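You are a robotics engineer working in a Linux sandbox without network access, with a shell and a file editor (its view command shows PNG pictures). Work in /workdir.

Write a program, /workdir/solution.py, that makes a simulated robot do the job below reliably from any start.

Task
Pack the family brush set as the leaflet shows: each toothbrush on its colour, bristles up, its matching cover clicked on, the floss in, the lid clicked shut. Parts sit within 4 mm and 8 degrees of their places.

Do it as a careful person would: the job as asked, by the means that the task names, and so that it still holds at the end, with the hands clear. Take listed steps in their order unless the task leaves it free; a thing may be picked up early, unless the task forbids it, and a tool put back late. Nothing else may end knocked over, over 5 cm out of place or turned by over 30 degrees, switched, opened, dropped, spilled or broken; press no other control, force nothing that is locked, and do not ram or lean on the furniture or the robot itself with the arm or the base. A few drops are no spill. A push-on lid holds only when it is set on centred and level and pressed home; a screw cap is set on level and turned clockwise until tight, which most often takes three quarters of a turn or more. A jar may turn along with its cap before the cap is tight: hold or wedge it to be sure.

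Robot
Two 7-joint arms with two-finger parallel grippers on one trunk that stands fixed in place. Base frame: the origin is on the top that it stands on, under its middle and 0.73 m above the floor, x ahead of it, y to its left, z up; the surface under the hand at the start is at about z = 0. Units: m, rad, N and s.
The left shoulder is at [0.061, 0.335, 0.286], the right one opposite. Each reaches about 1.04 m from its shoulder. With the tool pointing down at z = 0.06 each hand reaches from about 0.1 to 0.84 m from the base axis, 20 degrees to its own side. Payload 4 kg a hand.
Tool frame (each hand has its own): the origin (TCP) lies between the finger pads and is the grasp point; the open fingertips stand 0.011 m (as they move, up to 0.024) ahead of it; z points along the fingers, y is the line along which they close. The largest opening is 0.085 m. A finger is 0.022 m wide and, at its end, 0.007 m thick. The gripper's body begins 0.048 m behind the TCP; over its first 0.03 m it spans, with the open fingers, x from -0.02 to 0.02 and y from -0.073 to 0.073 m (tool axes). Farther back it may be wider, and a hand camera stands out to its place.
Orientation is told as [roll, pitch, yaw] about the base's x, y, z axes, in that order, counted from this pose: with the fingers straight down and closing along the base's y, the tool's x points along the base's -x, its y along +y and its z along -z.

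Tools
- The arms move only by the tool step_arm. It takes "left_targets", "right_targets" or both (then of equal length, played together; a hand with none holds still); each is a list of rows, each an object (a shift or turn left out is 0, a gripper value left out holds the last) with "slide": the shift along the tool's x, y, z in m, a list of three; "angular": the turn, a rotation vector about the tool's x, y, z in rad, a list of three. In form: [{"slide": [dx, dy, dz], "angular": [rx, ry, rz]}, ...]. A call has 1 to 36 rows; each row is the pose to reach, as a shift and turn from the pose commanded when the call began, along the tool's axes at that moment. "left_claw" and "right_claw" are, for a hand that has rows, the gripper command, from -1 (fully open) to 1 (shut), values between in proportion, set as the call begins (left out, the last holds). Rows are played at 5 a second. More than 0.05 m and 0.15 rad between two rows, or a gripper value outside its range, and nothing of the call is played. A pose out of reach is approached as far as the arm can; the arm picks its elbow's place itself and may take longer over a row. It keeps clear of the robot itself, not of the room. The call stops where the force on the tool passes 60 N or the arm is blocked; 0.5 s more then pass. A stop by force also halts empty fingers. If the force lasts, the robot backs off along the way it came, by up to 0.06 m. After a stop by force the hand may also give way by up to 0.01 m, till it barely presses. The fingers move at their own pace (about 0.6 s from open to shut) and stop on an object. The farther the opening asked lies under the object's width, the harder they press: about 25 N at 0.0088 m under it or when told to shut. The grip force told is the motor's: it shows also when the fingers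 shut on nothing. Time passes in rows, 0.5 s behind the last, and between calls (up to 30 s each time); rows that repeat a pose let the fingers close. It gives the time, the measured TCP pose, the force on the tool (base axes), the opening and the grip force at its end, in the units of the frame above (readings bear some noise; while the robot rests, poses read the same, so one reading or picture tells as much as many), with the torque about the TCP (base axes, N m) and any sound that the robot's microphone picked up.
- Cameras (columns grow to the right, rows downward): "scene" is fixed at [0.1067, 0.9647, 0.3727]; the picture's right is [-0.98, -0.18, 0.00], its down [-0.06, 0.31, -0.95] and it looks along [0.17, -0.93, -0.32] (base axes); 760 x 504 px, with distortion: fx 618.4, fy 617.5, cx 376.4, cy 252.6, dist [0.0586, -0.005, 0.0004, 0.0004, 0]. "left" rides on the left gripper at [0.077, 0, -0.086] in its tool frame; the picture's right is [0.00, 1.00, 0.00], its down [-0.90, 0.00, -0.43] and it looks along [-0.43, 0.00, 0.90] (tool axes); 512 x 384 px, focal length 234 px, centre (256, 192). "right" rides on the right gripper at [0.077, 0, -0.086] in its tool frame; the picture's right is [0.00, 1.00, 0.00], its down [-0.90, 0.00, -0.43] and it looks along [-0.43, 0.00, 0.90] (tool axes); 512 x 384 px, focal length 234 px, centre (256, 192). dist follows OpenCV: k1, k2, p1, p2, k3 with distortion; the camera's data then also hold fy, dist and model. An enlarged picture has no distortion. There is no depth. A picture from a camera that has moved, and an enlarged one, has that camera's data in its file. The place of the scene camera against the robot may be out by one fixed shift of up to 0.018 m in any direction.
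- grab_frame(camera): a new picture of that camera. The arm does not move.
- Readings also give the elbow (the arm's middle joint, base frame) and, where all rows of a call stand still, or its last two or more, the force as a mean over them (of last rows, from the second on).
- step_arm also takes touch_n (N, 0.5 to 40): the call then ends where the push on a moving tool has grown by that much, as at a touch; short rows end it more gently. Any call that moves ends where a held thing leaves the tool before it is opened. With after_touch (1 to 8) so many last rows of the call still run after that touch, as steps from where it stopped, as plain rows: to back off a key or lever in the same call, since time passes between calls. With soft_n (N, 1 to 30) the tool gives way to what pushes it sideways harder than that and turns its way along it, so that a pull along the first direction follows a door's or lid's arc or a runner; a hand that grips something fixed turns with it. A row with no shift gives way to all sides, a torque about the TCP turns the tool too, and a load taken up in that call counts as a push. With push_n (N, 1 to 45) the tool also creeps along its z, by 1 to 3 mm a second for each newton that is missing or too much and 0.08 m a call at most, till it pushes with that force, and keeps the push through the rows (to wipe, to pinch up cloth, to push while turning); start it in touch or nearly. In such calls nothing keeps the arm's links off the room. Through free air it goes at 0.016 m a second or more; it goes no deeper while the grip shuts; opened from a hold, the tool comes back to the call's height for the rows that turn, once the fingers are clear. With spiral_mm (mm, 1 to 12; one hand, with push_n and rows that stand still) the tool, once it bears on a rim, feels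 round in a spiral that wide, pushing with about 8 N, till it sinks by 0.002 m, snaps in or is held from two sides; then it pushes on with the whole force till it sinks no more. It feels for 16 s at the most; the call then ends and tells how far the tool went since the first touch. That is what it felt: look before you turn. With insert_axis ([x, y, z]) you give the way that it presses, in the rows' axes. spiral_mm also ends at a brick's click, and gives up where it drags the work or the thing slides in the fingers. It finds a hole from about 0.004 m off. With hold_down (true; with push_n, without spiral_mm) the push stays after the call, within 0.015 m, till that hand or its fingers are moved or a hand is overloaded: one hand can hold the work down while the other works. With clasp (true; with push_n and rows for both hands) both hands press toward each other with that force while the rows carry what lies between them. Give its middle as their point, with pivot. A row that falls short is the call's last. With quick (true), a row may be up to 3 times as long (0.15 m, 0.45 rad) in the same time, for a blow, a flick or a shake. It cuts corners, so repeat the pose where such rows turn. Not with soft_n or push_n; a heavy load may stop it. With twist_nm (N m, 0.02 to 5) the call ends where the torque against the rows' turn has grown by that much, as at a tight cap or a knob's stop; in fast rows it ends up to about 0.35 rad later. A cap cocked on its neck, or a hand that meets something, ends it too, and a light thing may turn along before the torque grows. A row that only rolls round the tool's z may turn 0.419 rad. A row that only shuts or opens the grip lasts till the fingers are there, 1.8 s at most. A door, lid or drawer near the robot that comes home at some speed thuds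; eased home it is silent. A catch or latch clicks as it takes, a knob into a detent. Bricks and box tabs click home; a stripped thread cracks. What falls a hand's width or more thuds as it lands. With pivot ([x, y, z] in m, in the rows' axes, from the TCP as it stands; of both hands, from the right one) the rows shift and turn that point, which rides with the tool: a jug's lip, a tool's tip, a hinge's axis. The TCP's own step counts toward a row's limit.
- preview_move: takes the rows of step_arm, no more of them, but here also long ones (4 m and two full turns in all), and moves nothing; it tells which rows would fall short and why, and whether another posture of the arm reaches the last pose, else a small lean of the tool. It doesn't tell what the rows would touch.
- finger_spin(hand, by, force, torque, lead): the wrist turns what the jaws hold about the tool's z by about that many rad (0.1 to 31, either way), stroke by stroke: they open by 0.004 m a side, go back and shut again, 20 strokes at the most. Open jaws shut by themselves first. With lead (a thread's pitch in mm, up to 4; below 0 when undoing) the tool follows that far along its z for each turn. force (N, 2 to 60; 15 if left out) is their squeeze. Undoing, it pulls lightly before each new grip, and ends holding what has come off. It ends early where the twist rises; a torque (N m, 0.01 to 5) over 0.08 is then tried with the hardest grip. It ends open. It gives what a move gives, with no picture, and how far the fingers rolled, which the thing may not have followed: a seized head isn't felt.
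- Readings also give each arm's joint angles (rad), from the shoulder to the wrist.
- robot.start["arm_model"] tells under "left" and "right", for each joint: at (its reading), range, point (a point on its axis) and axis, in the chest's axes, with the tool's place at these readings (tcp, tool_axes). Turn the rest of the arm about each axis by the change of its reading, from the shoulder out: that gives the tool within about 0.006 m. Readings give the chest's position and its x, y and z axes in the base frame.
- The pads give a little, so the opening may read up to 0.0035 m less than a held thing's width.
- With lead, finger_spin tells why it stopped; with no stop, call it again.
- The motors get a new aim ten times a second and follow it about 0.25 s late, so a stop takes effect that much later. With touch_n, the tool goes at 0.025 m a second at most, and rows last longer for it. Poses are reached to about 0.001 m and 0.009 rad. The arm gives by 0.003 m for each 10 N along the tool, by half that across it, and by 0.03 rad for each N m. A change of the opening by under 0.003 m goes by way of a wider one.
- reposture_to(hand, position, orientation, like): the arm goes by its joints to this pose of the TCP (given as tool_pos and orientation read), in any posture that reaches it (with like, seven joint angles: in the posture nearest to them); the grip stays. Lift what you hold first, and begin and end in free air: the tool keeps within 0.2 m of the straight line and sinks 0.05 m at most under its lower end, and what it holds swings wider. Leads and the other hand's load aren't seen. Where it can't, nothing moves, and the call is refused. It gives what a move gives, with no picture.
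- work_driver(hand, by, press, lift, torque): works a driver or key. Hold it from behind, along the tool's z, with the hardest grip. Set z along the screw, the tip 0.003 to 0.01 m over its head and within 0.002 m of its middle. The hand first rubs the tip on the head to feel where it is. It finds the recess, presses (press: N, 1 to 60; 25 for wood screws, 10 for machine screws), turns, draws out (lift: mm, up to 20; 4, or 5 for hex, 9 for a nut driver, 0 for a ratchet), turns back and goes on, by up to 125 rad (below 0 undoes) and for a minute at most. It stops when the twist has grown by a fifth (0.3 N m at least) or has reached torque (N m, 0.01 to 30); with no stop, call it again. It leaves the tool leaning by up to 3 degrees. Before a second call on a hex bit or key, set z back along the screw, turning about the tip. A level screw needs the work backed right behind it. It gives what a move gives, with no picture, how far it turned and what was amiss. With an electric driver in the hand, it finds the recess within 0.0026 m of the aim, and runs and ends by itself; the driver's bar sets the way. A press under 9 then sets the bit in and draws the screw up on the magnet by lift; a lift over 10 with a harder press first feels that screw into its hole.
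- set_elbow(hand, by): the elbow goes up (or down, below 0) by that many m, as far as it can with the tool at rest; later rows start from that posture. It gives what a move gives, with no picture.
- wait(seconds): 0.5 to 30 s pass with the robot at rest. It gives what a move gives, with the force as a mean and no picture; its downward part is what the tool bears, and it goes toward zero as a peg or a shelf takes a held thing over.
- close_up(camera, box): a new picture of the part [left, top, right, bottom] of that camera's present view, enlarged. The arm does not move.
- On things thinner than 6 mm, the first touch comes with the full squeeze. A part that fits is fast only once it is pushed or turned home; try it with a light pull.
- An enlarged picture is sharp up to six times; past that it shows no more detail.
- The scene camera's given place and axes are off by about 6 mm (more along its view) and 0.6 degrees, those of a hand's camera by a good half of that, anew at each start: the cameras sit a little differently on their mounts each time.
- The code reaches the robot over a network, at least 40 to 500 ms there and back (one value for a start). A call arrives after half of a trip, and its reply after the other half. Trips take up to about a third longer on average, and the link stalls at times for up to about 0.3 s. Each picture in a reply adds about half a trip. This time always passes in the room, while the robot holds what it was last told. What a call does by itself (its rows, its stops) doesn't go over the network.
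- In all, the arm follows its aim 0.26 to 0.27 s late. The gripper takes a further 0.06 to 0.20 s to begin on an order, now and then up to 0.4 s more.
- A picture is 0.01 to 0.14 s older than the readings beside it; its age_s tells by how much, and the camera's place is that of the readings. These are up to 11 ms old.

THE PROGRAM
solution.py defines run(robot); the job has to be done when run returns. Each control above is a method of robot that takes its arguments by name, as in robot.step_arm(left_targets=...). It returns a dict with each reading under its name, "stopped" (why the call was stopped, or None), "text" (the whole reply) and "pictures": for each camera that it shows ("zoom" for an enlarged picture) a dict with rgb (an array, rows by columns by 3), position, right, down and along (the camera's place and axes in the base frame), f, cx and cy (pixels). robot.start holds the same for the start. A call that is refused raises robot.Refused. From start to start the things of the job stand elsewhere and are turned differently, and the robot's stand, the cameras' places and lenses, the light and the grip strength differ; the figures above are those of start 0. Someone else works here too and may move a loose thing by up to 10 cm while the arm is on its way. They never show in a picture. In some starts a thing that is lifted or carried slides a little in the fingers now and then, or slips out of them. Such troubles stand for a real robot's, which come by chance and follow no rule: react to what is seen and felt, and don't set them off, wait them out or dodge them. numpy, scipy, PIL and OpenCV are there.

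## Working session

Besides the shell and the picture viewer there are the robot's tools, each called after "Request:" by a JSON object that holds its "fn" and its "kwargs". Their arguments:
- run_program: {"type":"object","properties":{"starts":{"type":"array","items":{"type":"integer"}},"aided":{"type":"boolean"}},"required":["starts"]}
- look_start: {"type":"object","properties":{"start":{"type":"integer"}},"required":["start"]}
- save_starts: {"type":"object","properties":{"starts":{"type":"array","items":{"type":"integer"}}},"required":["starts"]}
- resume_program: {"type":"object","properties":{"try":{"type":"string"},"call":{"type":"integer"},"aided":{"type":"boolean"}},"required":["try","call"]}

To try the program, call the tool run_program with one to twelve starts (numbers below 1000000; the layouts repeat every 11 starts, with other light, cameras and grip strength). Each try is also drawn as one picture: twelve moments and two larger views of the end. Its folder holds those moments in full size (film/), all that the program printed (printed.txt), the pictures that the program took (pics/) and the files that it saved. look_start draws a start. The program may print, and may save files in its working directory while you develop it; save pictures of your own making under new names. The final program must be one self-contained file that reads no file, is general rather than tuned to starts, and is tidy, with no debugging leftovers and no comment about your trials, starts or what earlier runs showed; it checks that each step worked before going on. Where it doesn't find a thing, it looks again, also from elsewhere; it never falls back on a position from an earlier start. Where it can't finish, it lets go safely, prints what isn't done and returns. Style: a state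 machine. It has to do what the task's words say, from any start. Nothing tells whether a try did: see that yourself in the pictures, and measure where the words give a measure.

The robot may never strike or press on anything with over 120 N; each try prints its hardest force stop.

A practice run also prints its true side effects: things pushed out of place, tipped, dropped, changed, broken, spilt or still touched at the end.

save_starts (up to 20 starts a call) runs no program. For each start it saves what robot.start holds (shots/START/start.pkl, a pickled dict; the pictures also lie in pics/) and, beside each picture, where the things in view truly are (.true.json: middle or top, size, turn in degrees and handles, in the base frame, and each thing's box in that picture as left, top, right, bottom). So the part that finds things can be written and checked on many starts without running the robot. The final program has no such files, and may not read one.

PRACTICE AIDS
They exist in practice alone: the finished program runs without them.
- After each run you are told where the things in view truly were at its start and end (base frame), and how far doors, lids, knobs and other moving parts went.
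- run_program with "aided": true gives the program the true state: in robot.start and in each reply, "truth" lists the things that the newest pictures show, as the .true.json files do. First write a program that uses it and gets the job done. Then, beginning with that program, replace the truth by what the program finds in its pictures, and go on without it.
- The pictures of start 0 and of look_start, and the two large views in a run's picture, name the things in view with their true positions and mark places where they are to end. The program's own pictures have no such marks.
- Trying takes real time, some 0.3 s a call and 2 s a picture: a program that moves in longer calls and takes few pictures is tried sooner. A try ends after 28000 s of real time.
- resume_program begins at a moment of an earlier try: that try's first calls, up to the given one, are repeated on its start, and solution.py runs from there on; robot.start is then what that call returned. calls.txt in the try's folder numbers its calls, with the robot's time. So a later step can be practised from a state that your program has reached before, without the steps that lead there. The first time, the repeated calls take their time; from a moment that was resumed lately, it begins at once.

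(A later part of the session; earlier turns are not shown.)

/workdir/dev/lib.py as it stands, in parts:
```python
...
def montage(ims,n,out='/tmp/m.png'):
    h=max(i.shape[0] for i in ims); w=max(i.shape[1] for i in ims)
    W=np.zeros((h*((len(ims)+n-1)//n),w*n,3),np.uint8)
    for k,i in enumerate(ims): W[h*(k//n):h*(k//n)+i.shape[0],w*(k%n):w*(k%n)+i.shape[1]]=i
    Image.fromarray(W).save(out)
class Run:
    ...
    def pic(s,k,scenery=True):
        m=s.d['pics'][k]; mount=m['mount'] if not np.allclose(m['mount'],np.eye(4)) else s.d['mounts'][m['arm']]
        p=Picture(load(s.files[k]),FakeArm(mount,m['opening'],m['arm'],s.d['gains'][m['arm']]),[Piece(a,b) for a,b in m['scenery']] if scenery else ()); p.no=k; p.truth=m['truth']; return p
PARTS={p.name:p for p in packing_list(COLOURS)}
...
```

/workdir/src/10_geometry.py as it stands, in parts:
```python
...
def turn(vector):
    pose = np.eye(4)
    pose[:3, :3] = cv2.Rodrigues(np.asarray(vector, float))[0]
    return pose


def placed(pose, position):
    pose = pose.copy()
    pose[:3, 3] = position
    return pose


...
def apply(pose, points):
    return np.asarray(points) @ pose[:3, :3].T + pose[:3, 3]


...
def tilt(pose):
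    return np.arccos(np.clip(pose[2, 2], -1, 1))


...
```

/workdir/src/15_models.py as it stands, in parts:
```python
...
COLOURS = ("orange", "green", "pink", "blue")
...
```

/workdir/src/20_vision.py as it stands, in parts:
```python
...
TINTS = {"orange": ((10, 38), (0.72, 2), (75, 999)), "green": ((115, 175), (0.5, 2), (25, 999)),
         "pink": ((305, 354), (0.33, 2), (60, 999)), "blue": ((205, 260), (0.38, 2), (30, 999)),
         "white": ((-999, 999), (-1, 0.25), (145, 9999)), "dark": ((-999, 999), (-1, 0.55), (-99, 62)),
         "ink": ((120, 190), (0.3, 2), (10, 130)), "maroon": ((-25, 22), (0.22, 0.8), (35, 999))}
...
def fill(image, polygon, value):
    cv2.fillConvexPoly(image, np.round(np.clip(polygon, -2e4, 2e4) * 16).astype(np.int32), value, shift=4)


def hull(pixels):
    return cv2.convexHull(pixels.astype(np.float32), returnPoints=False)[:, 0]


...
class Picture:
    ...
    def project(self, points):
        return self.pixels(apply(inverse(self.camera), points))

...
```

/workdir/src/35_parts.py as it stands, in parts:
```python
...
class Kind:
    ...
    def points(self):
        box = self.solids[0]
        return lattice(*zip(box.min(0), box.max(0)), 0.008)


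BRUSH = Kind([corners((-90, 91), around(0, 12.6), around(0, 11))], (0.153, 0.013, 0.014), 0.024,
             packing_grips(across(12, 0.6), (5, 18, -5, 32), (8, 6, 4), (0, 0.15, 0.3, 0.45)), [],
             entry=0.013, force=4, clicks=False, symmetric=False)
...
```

View /tmp/m.png

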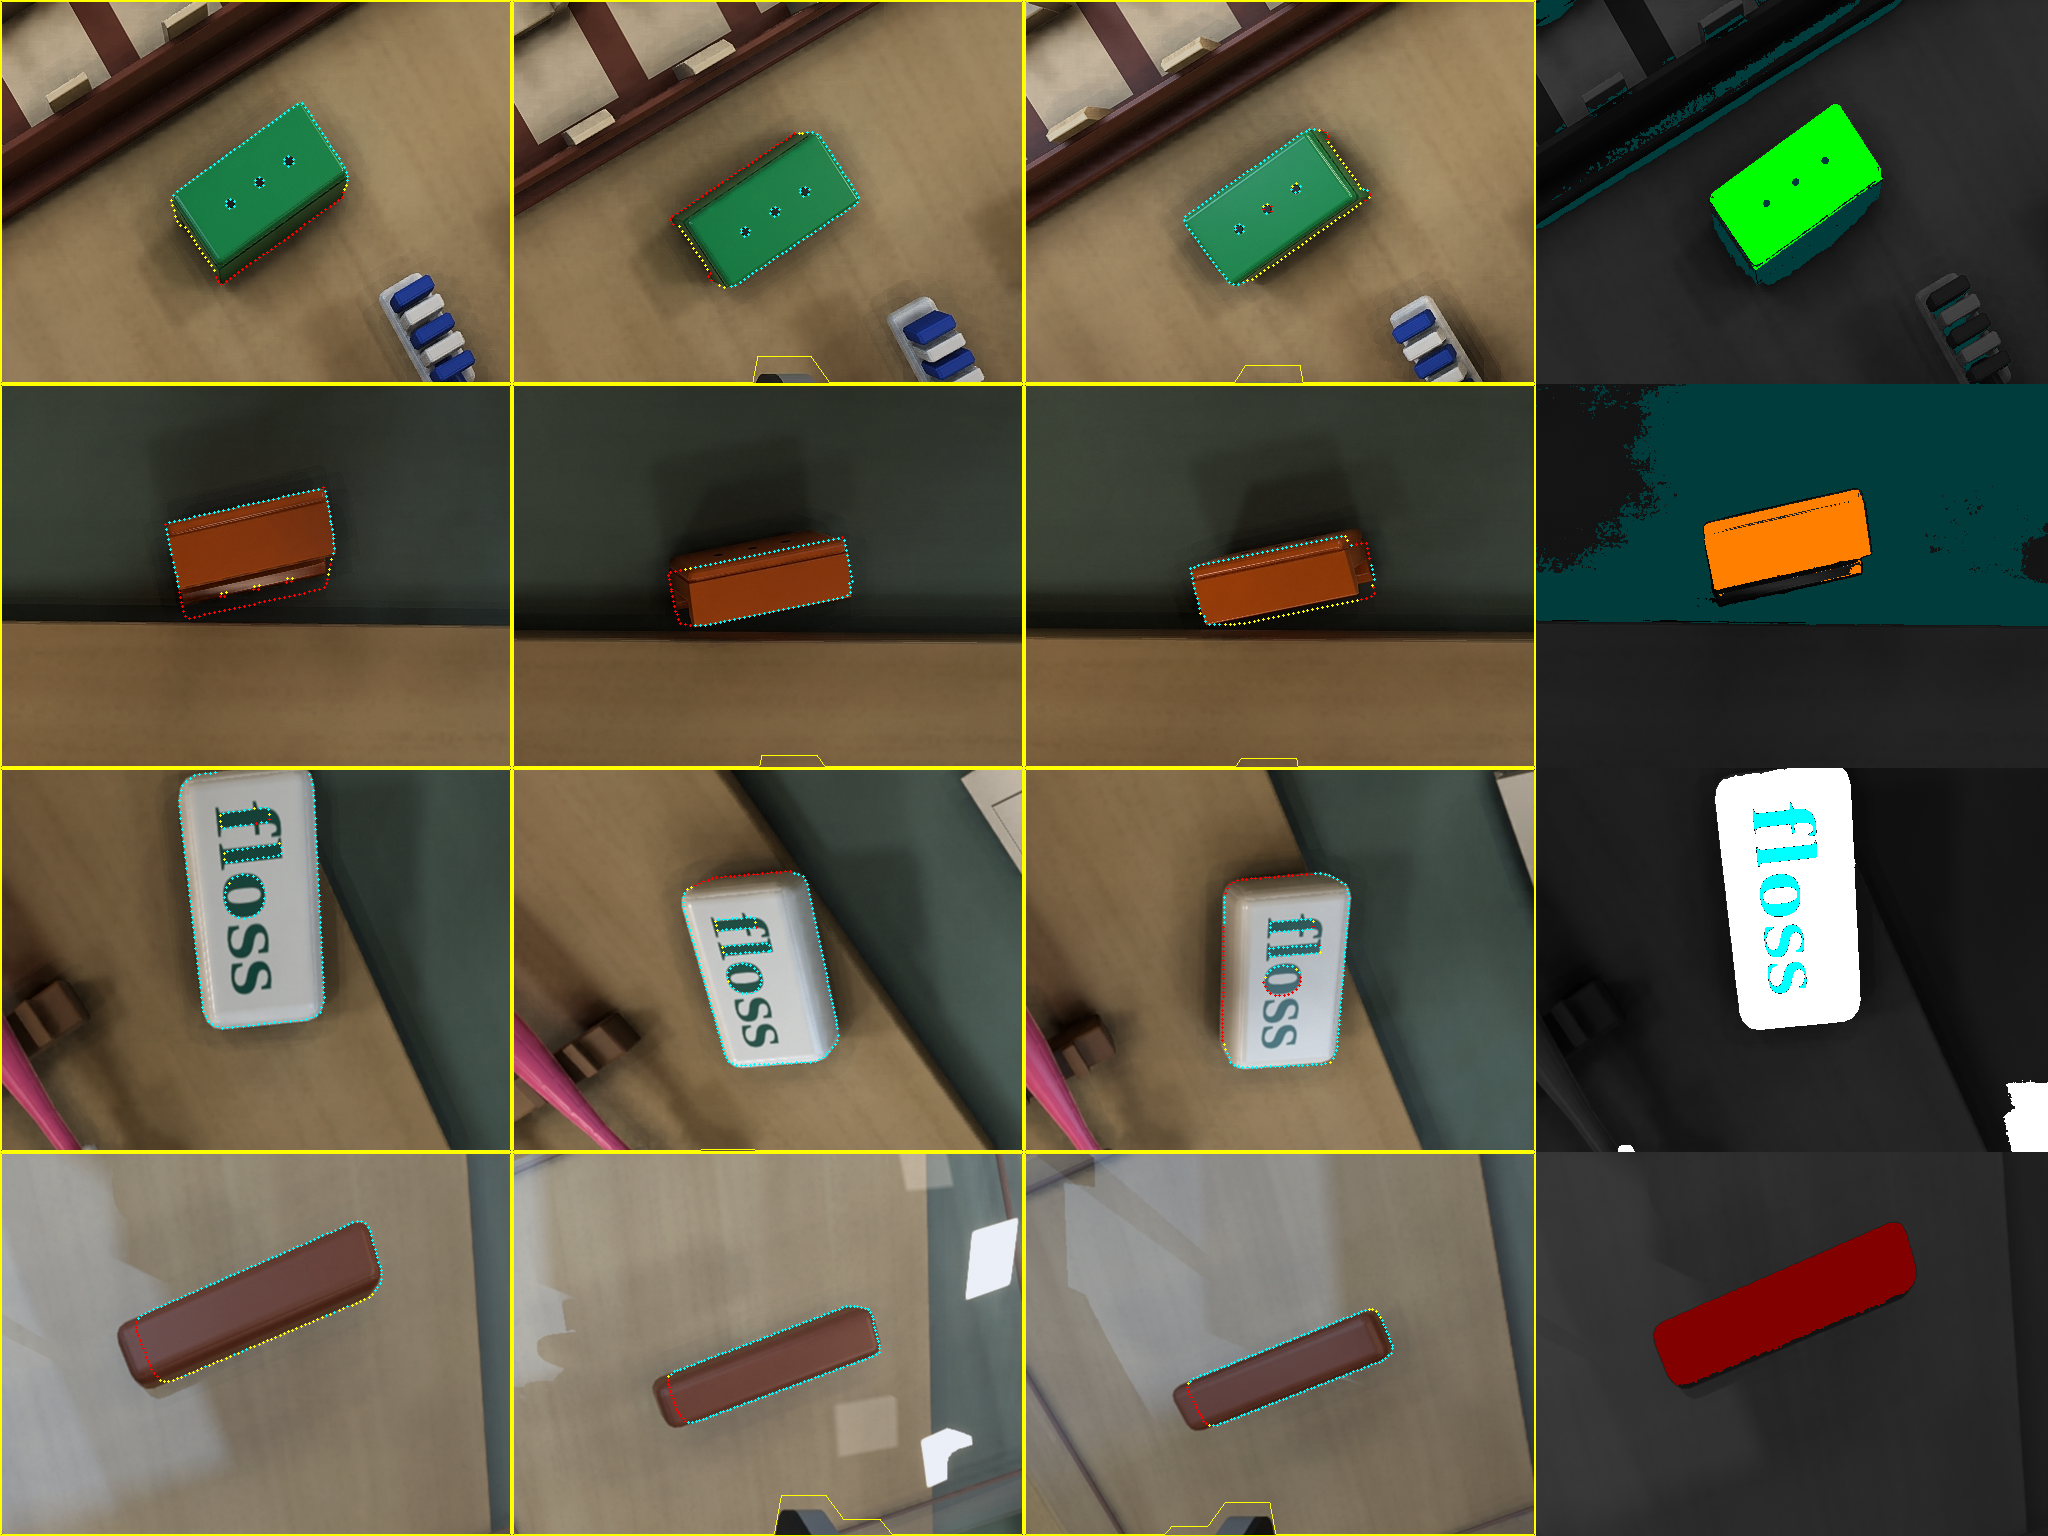

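```bash
cd /workdir && cat > /tmp/a.py <<'E'
from lib import *
import collections
IN=collections.defaultdict(list); OUT=collections.defaultdict(list)
for st in(0,1,3,7):
    r=Run(15,st)
    for e in r.log:
        part=PARTS[e['name']]
        if (st,e['name']) in((3,'orange cover'),): pose=placed(turn(np.radians(-78)*Z)@turn(np.pi/2*X),(.4652,.1984,.0095))
        else: pose=e['pose']
        if part.kind is BRUSH and tilt(pose)>1: continue
        for k in e['pics']:
            p=r.pic(k); m=np.zeros(p.tops.shape,np.uint8); m2=m.copy()
            for pc in part.shape:
                q=p.project(apply(pose,pc.points)); 
                if pc.tint==part.tint and (part.kind is not BRUSH or np.ptp(pc.points[:,0])>.008 and not -.011<pc.points[:,0].min()<.03): fill(m,q[hull(q)],1)
                fill(m2,q[hull(q)],1)
            hsv=cv2.cvtColor(cv2.GaussianBlur(p.rgb,(0,0),.6),cv2.COLOR_RGB2HSV)
            a=cv2.erode(m,np.ones((5,5)))>0; a&=cv2.erode(m,np.ones((21,21)))==0
            b=(cv2.dilate(m2,np.ones((81,81)))>0)&(cv2.dilate(m2,np.ones((9,9)))==0)&(p.tops<.02)
            IN[part.tint].append(hsv[a]); OUT[part.tint].append(hsv[b])
ims=[]
for ax,lab in((1,'S'),(2,'V')):
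  for t in('orange','green','pink','blue','maroon','white'):
    im=np.zeros((256,360,3),np.uint8); 
    for ch,D in((0,OUT[t] if t in('white','maroon') else sum((OUT[c] for c in COLOURS),[])),(1,IN[t])):
        d=np.concatenate(D); h=np.histogram2d(d[:,ax]*(255 if ax==1 else 1),(d[:,0]+60)%360,bins=(256,360),range=((0,256),(0,360)))[0]
        im[...,ch]=np.clip(np.log1p(cv2.GaussianBlur(h,(0,0),.8))*60,0,255)[::-1]
    for x in range(0,360,30): cv2.putText(im,str(x-60),(x,250),0,.3,(255,255,255)); cv2.line(im,(x,252),(x,256),(255,255,255))
    for y in range(0,256,51): cv2.putText(im,f'{y/255:.1f}' if ax==1 else str(y),(335,255-y),0,.3,(255,255,255))
    cv2.putText(im,t+' '+lab,(200,20),0,.5,(255,255,255)); ims.append(im)
for t in('orange','green','pink','blue','maroon','white'):
    im=np.zeros((256,360,3),np.uint8)
    for ch,D in((0,OUT[t] if t in('white','maroon') else sum((OUT[c] for c in COLOURS),[])),(1,IN[t])):
        d=np.concatenate(D); mid=np.mean(TINTS[t][0]); d=d[np.abs((d[:,0]-mid+180)%360-180)<(999 if t=='white' else 18 if t=='orange' else 45)]
        h=np.histogram2d(d[:,1]*255,d[:,2],bins=(256,360),range=((0,256),(0,360)))[0]; im[...,ch]=np.clip(np.log1p(cv2.GaussianBlur(h,(0,0),.8))*60,0,255)[::-1]
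    for x in range(0,260,30): cv2.putText(im,str(x),(x,250),0,.3,(255,255,255))
    for y in range(0,256,51): cv2.putText(im,f'{y/255:.1f}',(335,255-y),0,.3,(255,255,255))
    cv2.putText(im,t+' S-V',(240,20),0,.5,(255,255,255)); ims.append(im)
montage([ims[i] for i in(0,1,2,3,4,5,12,13,14,15,16,17)],3)
E
./py /tmp/a.py
```

```text
(no output)
```

View /tmp/m.png

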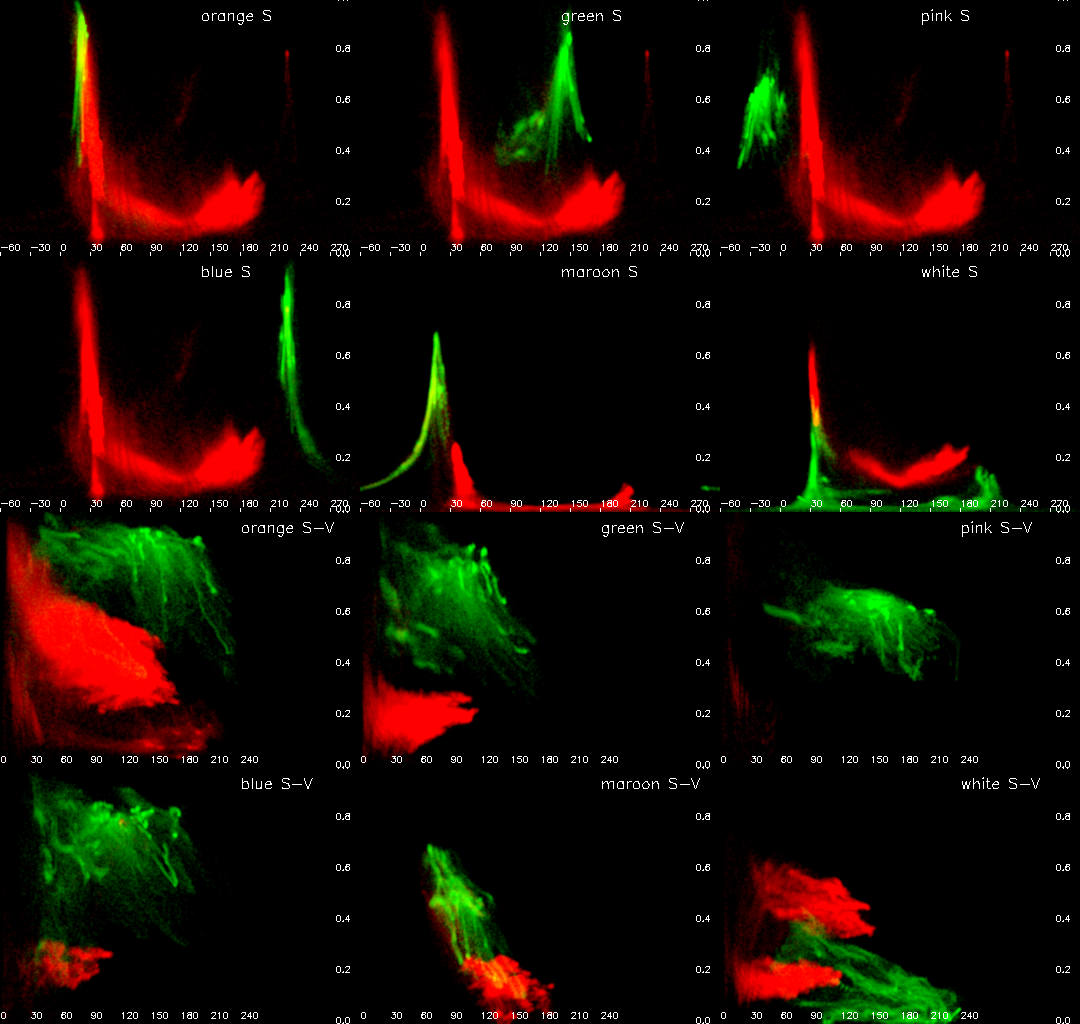

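```bash
cd /workdir; ls; wc -l src/* dev/*; cat src/10_geometry.py src/15_models.py
```

```text
dev
pics
py
runs
shots
solution.py
src
start0
  120 src/10_geometry.py
   92 src/15_models.py
  307 src/20_vision.py
  253 src/30_motion.py
  107 src/35_parts.py
  155 src/38_cell.py
   50 dev/base.py
   19 dev/exp.py
   16 dev/exp2.py
   31 dev/geo.py
   60 dev/hooks.py
   40 dev/kin.py
   40 dev/lib.py
    8 dev/mont.py
 1298 total
"""Packs the family brush set: brushes, head covers, floss, lid.

Lengths are in metres and angles in radians; poses are 4 x 4 matrices. The case's frame has its origin on the
table under the case's middle, x across the lanes (away from the floss pocket) and y from the heads to the tails.
A part's frame has its origin in the part's middle, x along it and z out of its top.
"""
import enum
import functools
import itertools
from dataclasses import dataclass

import cv2
import numpy as np
from scipy.optimize import linear_sum_assignment
from scipy.spatial.transform import Rotation

MM = 1e-3
X, Y, Z = np.eye(3)


class Setback(Exception):
    """A step did not work; the job goes on by looking again."""


# ---------------------------------------------------------------------------------------------------- geometry

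def shift(x=0.0, y=0.0, z=0.0):
    pose = np.eye(4)
    pose[:3, 3] = x, y, z
    return pose


def turn(vector):
    pose = np.eye(4)
    pose[:3, :3] = cv2.Rodrigues(np.asarray(vector, float))[0]
    return pose


def placed(pose, position):
    pose = pose.copy()
    pose[:3, 3] = position
    return pose


def nudged(pose, step):
    """The pose shifted by step[:3] and turned by step[3:], both along its own axes."""
    return pose @ placed(turn(step[3:]), step[:3])


def raised(pose, height):
    return shift(z=height) @ pose


def inverse(pose):
    result = np.eye(4)
    result[:3, :3] = pose[:3, :3].T
    result[:3, 3] = -pose[:3, :3].T @ pose[:3, 3]
    return result


def apply(pose, points):
    return np.asarray(points) @ pose[:3, :3].T + pose[:3, 3]


def rotation_vector(pose):
    return Rotation.from_matrix(pose[:3, :3]).as_rotvec()


def gap(first, second):
    """Distance and angle between two poses."""
    between = inverse(first) @ second
    return np.linalg.norm(between[:3, 3]), np.arccos(np.clip((np.trace(between) - 2) / 2, -1, 1))


def unit(vector):
    return vector / np.maximum(np.linalg.norm(vector, axis=-1, keepdims=True), 1e-12)


def wrap(angle):
    return (angle + np.pi) % (2 * np.pi) - np.pi


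def swing(source, target):
    """The rotation vector of the shortest turn from one direction to another."""
    axis = np.cross(source, target)
    return unit(axis) * np.arctan2(np.linalg.norm(axis), source @ target)


def heading(pose):
    return np.arctan2(pose[1, 0], pose[0, 0])


def tilt(pose):
    return np.arccos(np.clip(pose[2, 2], -1, 1))


def corners(x, y, z):
    """The corners of a box given by three ranges in millimetres."""
    return np.array(list(itertools.product(x, y, z)), float) * MM


def lattice(x, y, z, spacing):
    axes = [np.linspace(low, high, 1 + int(np.ceil((high - low) / spacing))) for low, high in (x, y, z)]
    return np.stack(np.meshgrid(*axes), -1).reshape(-1, 3)


DOWN = np.diag([-1.0, 1.0, -1.0, 1.0])
HALF_TURN = turn(np.pi * Z)


def tool_pose(position, yaw, pitch=0.0):
    """A tool that points down; a positive pitch lifts its camera."""
    return placed(turn(yaw * Z) @ turn(pitch * Y) @ DOWN, position)


def lean_and_yaw(tool):
    lean = swing(-Z, tool[:3, 2])
    return lean, heading(turn(-lean) @ tool @ DOWN)


# ------------------------------------------------------------------------------------------- the set, as convex pieces

COLOURS = ("orange", "green", "pink", "blue")
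LANES = (-27.3, 2.7, 32.7, 62.7)
FLOOR, BOARD_TOP = 13.5, 10.2
LEAFLET_SLOPE, LEAFLET_HEIGHT = 2.2, 0.28
PRINTED_UNDER, SOLID, PRINTED_ON_TOP = -1, 0, 1


@dataclass(frozen=True, eq=False)
class Piece:
    """A convex piece; the cameras look for its outline if it has a tint."""
    points: np.ndarray
    tint: str = None
    layer: int = SOLID

    def at(self, pose):
        return Piece(apply(pose, self.points), self.tint, self.layer)


def around(middle, size):
    return middle - size / 2, middle + size / 2


def oval(x, y, z):
    angles = np.linspace(0, 2 * np.pi, 12, endpoint=False)
    return np.c_[np.mean(x) + np.ptp(x) / 2 * np.cos(angles), np.mean(y) + np.ptp(y) / 2 * np.sin(angles),
                 np.full(len(angles), z)] * MM


def rounded(x, y, z, radius):
    """A box with rounded edges."""
    core = corners(*((low + radius, high - radius) for low, high in (x, y, z)))
    fan = unit(np.array(list(itertools.product((0, 1), repeat=3))[1:], float))
    return (core[:, None] + radius * MM * np.sign(core - core.mean(0))[:, None] * fan).reshape(-1, 3)


def case_shape(colours):
    pieces = [Piece(corners(x, y, (FLOOR, 28))) for x, y in (((-89, -84), (-106, 106)), ((84, 89), (-106, 106)),
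                                                             ((-89, 89), (-106, -101)), ((-89, 89), (101, 106)))]
    for lane, colour in zip(LANES, colours):
        pieces += [Piece(corners(around(lane, 22), y, (FLOOR,)), colour, PRINTED_UNDER)
                   for y in ((-94.2, -54), (-8.2, 49.9))]
        pieces += [Piece(corners(around(lane, 8), (-84, -65), (FLOOR, 20))),
                   Piece(corners(around(lane, 8), (92, 96), (FLOOR, 28)))]
        for y in ((-28, -20), (62, 70)):
            pieces += [Piece(corners(around(lane + side, 3), y, (FLOOR, 31.5))) for side in (-8, 8)]
            pieces.append(Piece(corners(around(lane, 19), y, (FLOOR, 20))))
    return pieces


CASE_FLOOR = [Piece(corners((-89, 89), (-106, 106), (FLOOR - 0.2,)), "maroon"),
              *(Piece(corners(around(lane, 22), (-54, 96), (FLOOR - 0.1,)), "white") for lane in LANES)]
BOARD = corners((-105, 175), (-400, 400), (0, BOARD_TOP))
FIXTURES = [BOARD, corners((-89, 89), (-106, 106), (BOARD_TOP, FLOOR)), corners((-78, -45), (-27, 27), (FLOOR, 19.5)),
            *(corners(around(x, 18), around(y, 18), (BOARD_TOP, 19)) for x in (-88, 88) for y in (-105, 105)),
            *(corners((-79, 109), around(y, 10), (BOARD_TOP, 23)) for y in (226, 316))]

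# Along the handle: place, width, underside, top.
HANDLE = ((-62, 5.2, -5.5, -1.0), (-52, 5.6, -5.5, -0.5), (-35, 9.5, -5.5, 2.0), (-22, 12, -5.5, 3.5),
          (-10, 12.6, -5.5, 4.0), (22, 11, -5.5, 4.0), (55, 12.2, -5.5, 4.0), (75, 9.8, -5.5, 3.0), (90.5, 7, -5.0, 1.5))


def brush_shape(colour):
    rings = [oval((low, high), around(0, width), place)[:, ::-1] for place, width, low, high in HANDLE]
    pieces = [Piece(np.r_[first, second], colour) for first, second in zip(rings, rings[1:])]
    pieces.append(Piece(rounded((-89.5, -61.5), around(0, 11), (-5.5, -1.5), 1.5), "white"))
    for number in range(5):
        tuft = corners(around(-85 + 4.58 * number, 3.4), around(0, 8.6), (-1.5, 4.5))
        pieces.append(Piece(tuft, "white" if number % 2 else colour))
    return pieces


def cover_shape(colour):
    length = around(0, 36)
    return [Piece(rounded(length, around(0, 19), (3.75, 6.75), 1.4), colour),
            Piece(corners(length, around(0, 19), (-2.25, 3.75)), colour),
            *(Piece(corners(length, around(side, 2), (-6.75, 0)), colour) for side in (-8.5, 8.5)),
            *(Piece(oval(around(x, 2.1), around(0, 2.1), 6.75), "dark", PRINTED_ON_TOP) for x in (-8, 0, 8))]


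def floss_shape():
    letters = (corners((-16, -13.5), (-5, 5), (9,)), corners((-9.5, -7.5), (-5, 7), (9,)), oval((-5, 3), (-6, 3), 9))
    return [Piece(rounded(around(0, 48), around(0, 28), around(0, 18), 4), "white"),
            *(Piece(letter, "ink", PRINTED_ON_TOP) for letter in letters)]


def lid_shape():
    """The lid is clear, so the cameras see it by its handle, whose middle is the origin of its frame."""
    return [Piece(rounded(around(0, 64), around(0, 16), around(0, 14), 3), "maroon")]
```

```bash
cd /workdir; cat src/20_vision.py
```

```text
# ------------------------------------------------------------------------------------------------------ vision

# For each tint: the ranges of hue (degrees), saturation and brightness; for white, as a percentage of its surroundings.
TINTS = {"orange": ((10, 38), (0.72, 2), (75, 999)), "green": ((115, 175), (0.5, 2), (25, 999)),
         "pink": ((305, 354), (0.33, 2), (60, 999)), "blue": ((205, 260), (0.38, 2), (30, 999)),
         "white": ((-999, 999), (-1, 0.25), (145, 9999)), "dark": ((-999, 999), (-1, 0.55), (-99, 62)),
         "ink": ((120, 190), (0.3, 2), (10, 130)), "maroon": ((-25, 22), (0.22, 0.8), (35, 999))}
TINT_NUMBER = {None: 0} | {tint: number + 1 for number, tint in enumerate(TINTS)}

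CREAM = np.array([195.0, 185.0, 162.0])
FREE = np.array([0.02, 0.02, 0.01, 0.6, 0.6, 0.6])
LEVEL = np.array([0.02, 0.02, 0.01, 1e-4, 1e-4, 0.6])
MOUNT_ERROR = np.array([0.004, 0.004, 0.004, 0.006, 0.006, 0.006])
WIDE_SEARCH, NARROW_SEARCH = (8, 6, 4, 3, 2), (3, 2, 1.5, 1.5)


def sample(image, pixels):
    pixels = pixels.astype(np.float32)
    return cv2.remap(image, pixels[..., 0], pixels[..., 1], cv2.INTER_LINEAR, borderMode=cv2.BORDER_REPLICATE)


def fill(image, polygon, value):
    cv2.fillConvexPoly(image, np.round(np.clip(polygon, -2e4, 2e4) * 16).astype(np.int32), value, shift=4)


def hull(pixels):
    return cv2.convexHull(pixels.astype(np.float32), returnPoints=False)[:, 0]


def finger_pieces(opening):
    inner, tip = opening / 2 / MM - 0.3, fingertip(opening) / MM + 0.7
    finger = [corners((-12, 12), (inner, inner + 8.5), (tip - 39, tip)),
              corners((-12, 12), (inner + 4, inner + 15), (tip - 39, tip - 8)),
              np.r_[corners((-19, 19), (inner, inner + 30), (tip - 50, tip - 36)), corners((-20, 20), (12, 62), (-62,))],
              corners((-22, 36), (0, 45), (-75, -62))]
    return [points * (1, side, 1) for points in finger for side in (-1, 1)]


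class Blob:
    """A patch of one tint, as it lies on a level plane."""

    def __init__(self, outline, whole):
        middle, sides, angle = cv2.minAreaRect((outline[:, :2] / MM).astype(np.float32))
        self.outline, self.whole = outline, whole
        self.middle, self.yaw = np.r_[np.multiply(middle, MM), outline[0, 2]], np.radians(angle + 90 * (sides[1] > sides[0]))
        self.width, self.length = np.sort(sides) * MM

    def misfit(self, length, width):
        return 2 * abs(np.log(self.length / length)) + abs(np.log((self.width + MM) / width)) + 0.3 * (not self.whole)


class Picture:
    """A hand camera's picture, with what is known to hide things in it or to lie behind them."""

    def __init__(self, shot, arm, scenery=()):
        self.arm, self.raw = arm, shot["rgb"]
        axes = Rotation.from_matrix(np.c_[shot["right"], shot["down"], shot["along"]])
        self.nominal = placed(turn(axes.as_rotvec()), shot["position"])
        self.focal, self.centre = shot["f"], np.array([shot["cx"], shot["cy"]]) - 0.5
        self.tool, self.opening = self.nominal @ inverse(CAMERA_ON_TOOL), arm.opening
        self.allow_for(scenery)

    def allow_for(self, scenery):
        """Balances the colours, and notes for each pixel the height and tint of the known thing that shows there."""
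        self.rgb = (self.raw * self.arm.gains).astype(np.float32)
        self.likeness = functools.lru_cache(maxsize=None)(self.rate)
        self.tops, self.backdrop = np.zeros((2,) + self.rgb.shape[:2], np.float32)
        for piece in sorted(scenery, key=lambda piece: piece.points[:, 2].max()):
            self.draw(piece.points, piece.points[:, 2].max(), piece.tint)
        for points in finger_pieces(self.opening):
            self.draw(apply(self.tool, points), 1.0, None)
        self.tops[[0, 1, -2, -1]] = self.tops[:, [0, 1, -2, -1]] = 1.0

    @property
    def camera(self):
        return self.nominal @ self.arm.mount

    def pixels(self, points):
        """Where points, given in the camera's frame, show."""
        return self.centre + self.focal * points[..., :2] / np.maximum(points[..., 2:], 0.005)

    def project(self, points):
        return self.pixels(apply(inverse(self.camera), points))

    def ground(self, pixels, height):
        camera = self.camera
        rays = np.c_[(pixels - self.centre) / self.focal, np.ones(len(pixels))] @ camera[:3, :3].T
        return camera[:3, 3] + rays * (height - camera[2, 3]) / np.minimum(rays[:, 2:], -0.05)

    def draw(self, points, top, tint):
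        pixels = self.project(points)
        polygon = pixels[hull(pixels)]
        fill(self.tops, polygon, float(top))
        fill(self.backdrop, polygon, TINT_NUMBER[tint])

    def rate(self, tint):
        """How much each pixel looks like the tint, from 0 to 1."""
        smooth = cv2.GaussianBlur(self.rgb, (0, 0), 0.6)
        hue, saturation, brightness = cv2.split(cv2.cvtColor(smooth, cv2.COLOR_RGB2HSV))
        if tint == "white":
            size, pale = int(0.04 * self.focal / self.camera[2, 3]) | 1, smooth.min(2) + 10
            brightness = 100 * pale / cv2.morphologyEx(pale, cv2.MORPH_OPEN, np.ones((size, size), np.uint8))
        middle = np.mean(TINTS[tint][0])
        values = middle + (hue - middle + 180) % 360 - 180, saturation, brightness
        margins = [np.minimum(value - low, high - value) / softness
                   for value, (low, high), softness in zip(values, TINTS[tint], (12, 0.2, 30))]
        return np.clip(0.5 + np.min(margins, 0), 0, 1).astype(np.float32)

    def blobs(self, tint, height):
        """The tint's patches, and also pairs of near ones, since glare or print may cut one in two."""
        known = cv2.dilate((self.backdrop == TINT_NUMBER[tint]).astype(np.uint8), np.ones((5, 5), np.uint8))
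        mask = (self.likeness(tint) > 0.5) & (self.tops < 1) & (known == 0)
        mask = cv2.morphologyEx(mask.astype(np.uint8), cv2.MORPH_OPEN, np.ones((2, 2), np.uint8))
        hidden = cv2.dilate(self.tops, np.ones((5, 5), np.uint8)) >= 1
        blobs = [Blob(self.ground(contour[:, 0], height), not hidden[contour[:, 0, 1], contour[:, 0, 0]].any())
                 for contour in cv2.findContours(mask, cv2.RETR_EXTERNAL, cv2.CHAIN_APPROX_NONE)[0] if len(contour) > 11]
        blobs = [blob for blob in blobs if 0.008 < blob.length < 0.25]
        return blobs + [Blob(np.r_[first.outline, second.outline], False)
                        for first, second in itertools.combinations(blobs, 2)
                        if np.linalg.norm(first.middle - second.middle) < 0.9 * (first.length + second.length)]

    def outline(self, shape, pose, spacing):
        """Points on the shape's visible outlines, with their outward directions in the picture and their tints."""
        view = inverse(self.camera) @ pose
        facing = view[:3, 2] @ unit(view[:3, 3]) < -0.2
        pieces = sorted((piece for piece in shape if facing or piece.layer != PRINTED_ON_TOP),
                        key=lambda piece: (piece.layer, -np.linalg.norm(apply(view, piece.points.mean(0)))))
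        drawn, found = np.full(self.tops.shape, len(pieces), np.uint8), []
        tints = np.array([TINT_NUMBER[piece.tint] for piece in pieces] + [0])
        for number, piece in enumerate(pieces):
            pixels = self.pixels(apply(view, piece.points))
            ring = hull(pixels)
            fill(drawn, pixels[ring], number)
            if piece.tint:
                following = np.roll(ring, -1)
                sides = pixels[following] - pixels[ring]
                lengths = np.linalg.norm(sides, axis=1)
                along = np.arange(spacing / 2, lengths.sum(), spacing)
                side = np.searchsorted(np.cumsum(lengths), along)
                share = ((np.cumsum(lengths)[side] - along) / lengths[side])[:, None]
                found.append(np.c_[share * piece.points[ring[side]] + (1 - share) * piece.points[following[side]],
                                   unit(sides[side])[:, ::-1] * (1, -1), np.full(len(side), number)])
        points, normals, numbers = np.split(np.concatenate(found), (3, 5), axis=1)
        numbers, pixels = numbers[:, 0].astype(int), self.pixels(apply(view, points))
        inner, outer = (tuple(np.clip(np.round(pixels + step * normals).astype(int)[:, ::-1], 0,
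                                      np.subtract(drawn.shape, 1)).T) for step in (-1.0, 2.0))
        tint, height = tints[numbers], apply(pose, points)[:, 2] + 0.003
        keep = ((drawn[inner] == numbers) & (tints[drawn[outer]] != tint)
                & ((drawn[outer] < numbers) | (drawn[outer] == len(pieces)) & (self.backdrop[outer] != tint))
                & (np.maximum(self.tops[inner], self.tops[outer]) < height))
        return points[keep], normals[keep], tint[keep]


class Edges:
    """The outline of a shape, paired with the nearest edges of the same tint in one picture."""

    def __init__(self, picture, shape, pose, reach):
        self.picture = picture
        self.pixel = max(apply(inverse(picture.camera), pose[:3, 3])[2], 0.05) / picture.focal
        points, normals, tints = picture.outline(shape, pose, max(1.2 * MM / self.pixel, 3))
        pixels = picture.project(apply(pose, points))
        steps = np.arange(-np.ceil(reach / self.pixel) - 1, np.ceil(reach / self.pixel) + 2)
        offsets = np.full(len(points), np.inf)
        for tint, number in TINT_NUMBER.items():
            if (chosen := tints == number).any():
                lines = pixels[chosen, None] + steps[:, None] * normals[chosen, None]
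                profile = sample(picture.likeness(tint), lines)
                before, after = profile[:, :-1], profile[:, 1:]
                leaves = (before > 0.5) & (after <= 0.5) & (sample(picture.tops, lines)[:, 1:] < 0.5)
                places = np.where(leaves, steps[:-1] + (before - 0.5) / np.maximum(before - after, 1e-6), np.inf)
                offsets[chosen] = places[np.arange(len(places)), np.abs(places).argmin(1)]
        found = np.isfinite(offsets)
        self.sought, self.points, self.normals = len(points), points[found], normals[found]
        self.pixels = self.sharpened(pixels[found] + offsets[found, None] * self.normals)

    def sharpened(self, pixels):
        """Moves each edge to where the colour is halfway between its two sides."""
        if not len(pixels):
            return pixels
        profile = sample(self.picture.rgb, pixels[:, None] + np.arange(-2.5, 3)[:, None] * self.normals[:, None])
        contrast = profile[:, 0] - profile[:, -1]
        inside = np.einsum("nsc,nc->ns", profile - profile[:, -1:], contrast) / ((contrast ** 2).sum(1)[:, None] + 1)
        return pixels + np.clip(np.clip(inside, 0, 1).sum(1) - 3, -1.5, 1.5)[:, None] * self.normals

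    def misses(self, pose, mount=None):
        camera = self.picture.camera if mount is None else self.picture.nominal @ mount
        pixels = self.picture.pixels(apply(inverse(camera) @ pose, self.points))
        return ((pixels - self.pixels) * self.normals).sum(1) * self.pixel


def solve(misses, step, spread, noise):
    """Robust least squares; the step is expected to be zero within its spread."""
    for _ in range(2):
        miss = misses(step)
        slopes = np.stack([(misses(step + 1e-5 * axis) - miss) / 1e-5 for axis in np.eye(len(step))], 1)
        change = np.zeros(len(step))
        for _ in range(3):
            weighted = slopes.T / (noise ** 2 + 4 * (miss + slopes @ change) ** 2)
            change = -np.linalg.solve(weighted @ slopes + np.diag(spread ** -2), weighted @ miss + step / spread ** 2)
        step = step + change
    return step


@dataclass
class Fit:
    """A pose, and how many of the outline points that were sought for it lie on an edge."""
    pose: np.ndarray
    hits: int
    sought: int

    @property
    def share(self):
        return self.hits / max(self.sought, 20)

    @property
    def merit(self):
        return self.hits - (self.sought - self.hits)


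def fit(pictures, shape, guess, spread=FREE, reaches=WIDE_SEARCH + NARROW_SEARCH):
    """Moves the shape from the guess until its outlines lie on the pictures' edges."""
    step, edges = np.zeros(6), []
    for reach in reaches:
        edges = [Edges(picture, shape, nudged(guess, step), reach * MM) for picture in pictures]
        step = solve(lambda step: np.concatenate([each.misses(nudged(guess, step)) for each in edges]),
                     step, spread, reach * MM / 2)
    pose = nudged(guess, step)
    return Fit(pose, sum(int((np.abs(each.misses(pose)) < 0.7 * MM).sum()) for each in edges),
               sum(each.sought for each in edges))


def best_fit(pictures, shape, guesses):
    """The best fit from any of the guesses; exactly level, unless the pictures speak against that."""
    rough = sorted((fit(pictures, shape, guess, FREE, WIDE_SEARCH) for guess in guesses), key=lambda each: -each.merit)
    poses = [each.pose for each in rough[:2]] + [rough[0].pose @ turn(np.pi * axis) for axis in (X, Y, Z)]
    best = max((fit(pictures, shape, pose, FREE, NARROW_SEARCH) for pose in poses), key=lambda each: each.merit)
    if tilt(best.pose) < 0.2:
        level = fit(pictures, shape, placed(turn(heading(best.pose) * Z), best.pose[:3, 3]), LEVEL, NARROW_SEARCH)
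        if level.share > best.share - 0.03:
            return level
    return best


def calibrate(pictures, shape, case):
    """The camera's true place on its mount and the case's pose, from pictures of the case; also the share of hits."""
    alone = np.array([0.01, 0.01, 0.005, 0.02, 0.02, 0.1])
    edges = [Edges(picture, shape, fit([picture], shape, case, alone, (14, 10) + WIDE_SEARCH + NARROW_SEARCH).pose, MM)
             for picture in pictures]

    def misses(step):
        return np.concatenate([each.misses(nudged(case, step[:6]), nudged(np.eye(4), step[6:])) for each in edges])

    step = np.zeros(12)
    for noise in (20, 8, 4):
        step = solve(misses, step, np.r_[0.02, 0.02, 0.001, 1e-4, 1e-4, 0.2, MOUNT_ERROR], noise * MM)
    share = (np.abs(misses(step)) < MM).sum() / max(sum(each.sought for each in edges), 1)
    return nudged(np.eye(4), step[6:]), nudged(case, step[:6]), share


def white_balance(pictures, case):
    """The gains that give the cream between the lanes' patches its true colour."""
    spots = apply(case, [[(lane * MM + x, y, FLOOR * MM) for x in (-0.005, 0.005) for y in (-0.048, -0.042)]
                         for lane in LANES])
    seen = np.concatenate([sample(picture.raw, picture.project(spots)).reshape(-1, 3) for picture in pictures])
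    return CREAM / np.maximum(np.median(seen, 0), 40)


def find_case(picture):
    """How well the case's pattern of patches matches in a wide picture, its pose there and the lanes' colours."""
    cell, half = 0.003, 42
    xs, ys = np.arange(-0.05, 0.75, cell), np.arange(-0.75, 0.75, cell)
    pixels = picture.project(np.stack(np.broadcast_arrays(xs, ys[:, None], FLOOR * MM), -1))
    coloured = sample(np.max([picture.likeness(colour) for colour in COLOURS], 0) * (picture.tops < 1), pixels)
    patches = [piece.points for piece in case_shape(COLOURS) if piece.tint]
    best = (-1, None)
    for yaw in np.radians(np.arange(0, 360, 5)):
        pattern = np.zeros((2 * half + 1,) * 2, np.float32)
        for patch in patches:
            polygon = apply(turn(yaw * Z), patch)[:, :2] / cell + half
            fill(pattern, polygon[hull(polygon)], 1.0)
        match = cv2.matchTemplate(coloured, pattern - 0.3, cv2.TM_CCORR) / (0.7 * pattern.sum())
        _, score, _, (column, row) = cv2.minMaxLoc(match)
        if score > best[0]:
            best = score, shift(xs[column + half], ys[row + half]) @ turn(yaw * Z)
    spots = picture.project(apply(best[1], [[(lane * MM, y * MM, FLOOR * MM) for y in range(0, 45, 4)] for lane in LANES]))
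    votes = np.array([sample(picture.likeness(colour), spots).mean(1) for colour in COLOURS])
    return *best, [COLOURS[number] for number in linear_sum_assignment(-votes.T)[1]]


def find_leaflet(pictures, case):
    """Heights over the relief's cells: behind the board, a steep ramp starts wherever the table is hidden."""
    cell = 4
    xs, ys = (origin + np.arange(0, size, cell) * MM for origin, size in zip(Relief.ORIGIN, Relief.SIZE))
    points = np.stack(np.broadcast_arrays(xs[:, None], ys, 0.0), -1)
    beyond = apply(inverse(case), points)[..., 0] - BOARD[:, 0].max()
    hidden = np.zeros(beyond.shape, bool)
    for picture in pictures:
        pixels = picture.project(points)
        red, green, _ = cv2.split(sample(picture.rgb, pixels) + 8)
        warmth, seen = np.log(red / green), (sample(picture.tops, pixels) < 0.5) & (beyond > 0.008)
        if (near := seen & (beyond < 0.03)).any():
            hidden |= seen & (warmth > np.median(warmth[near]) + 0.15)
    hidden = cv2.morphologyEx(cv2.medianBlur(hidden.astype(np.uint8), 3), cv2.MORPH_OPEN, np.ones((5, 15), np.uint8))
    ramp = np.minimum(np.cumsum(np.maximum.accumulate(hidden, 0), 0) * cell * MM * LEAFLET_SLOPE, LEAFLET_HEIGHT)
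    return cv2.resize(ramp.astype(np.float32), Relief.SIZE[::-1])
```

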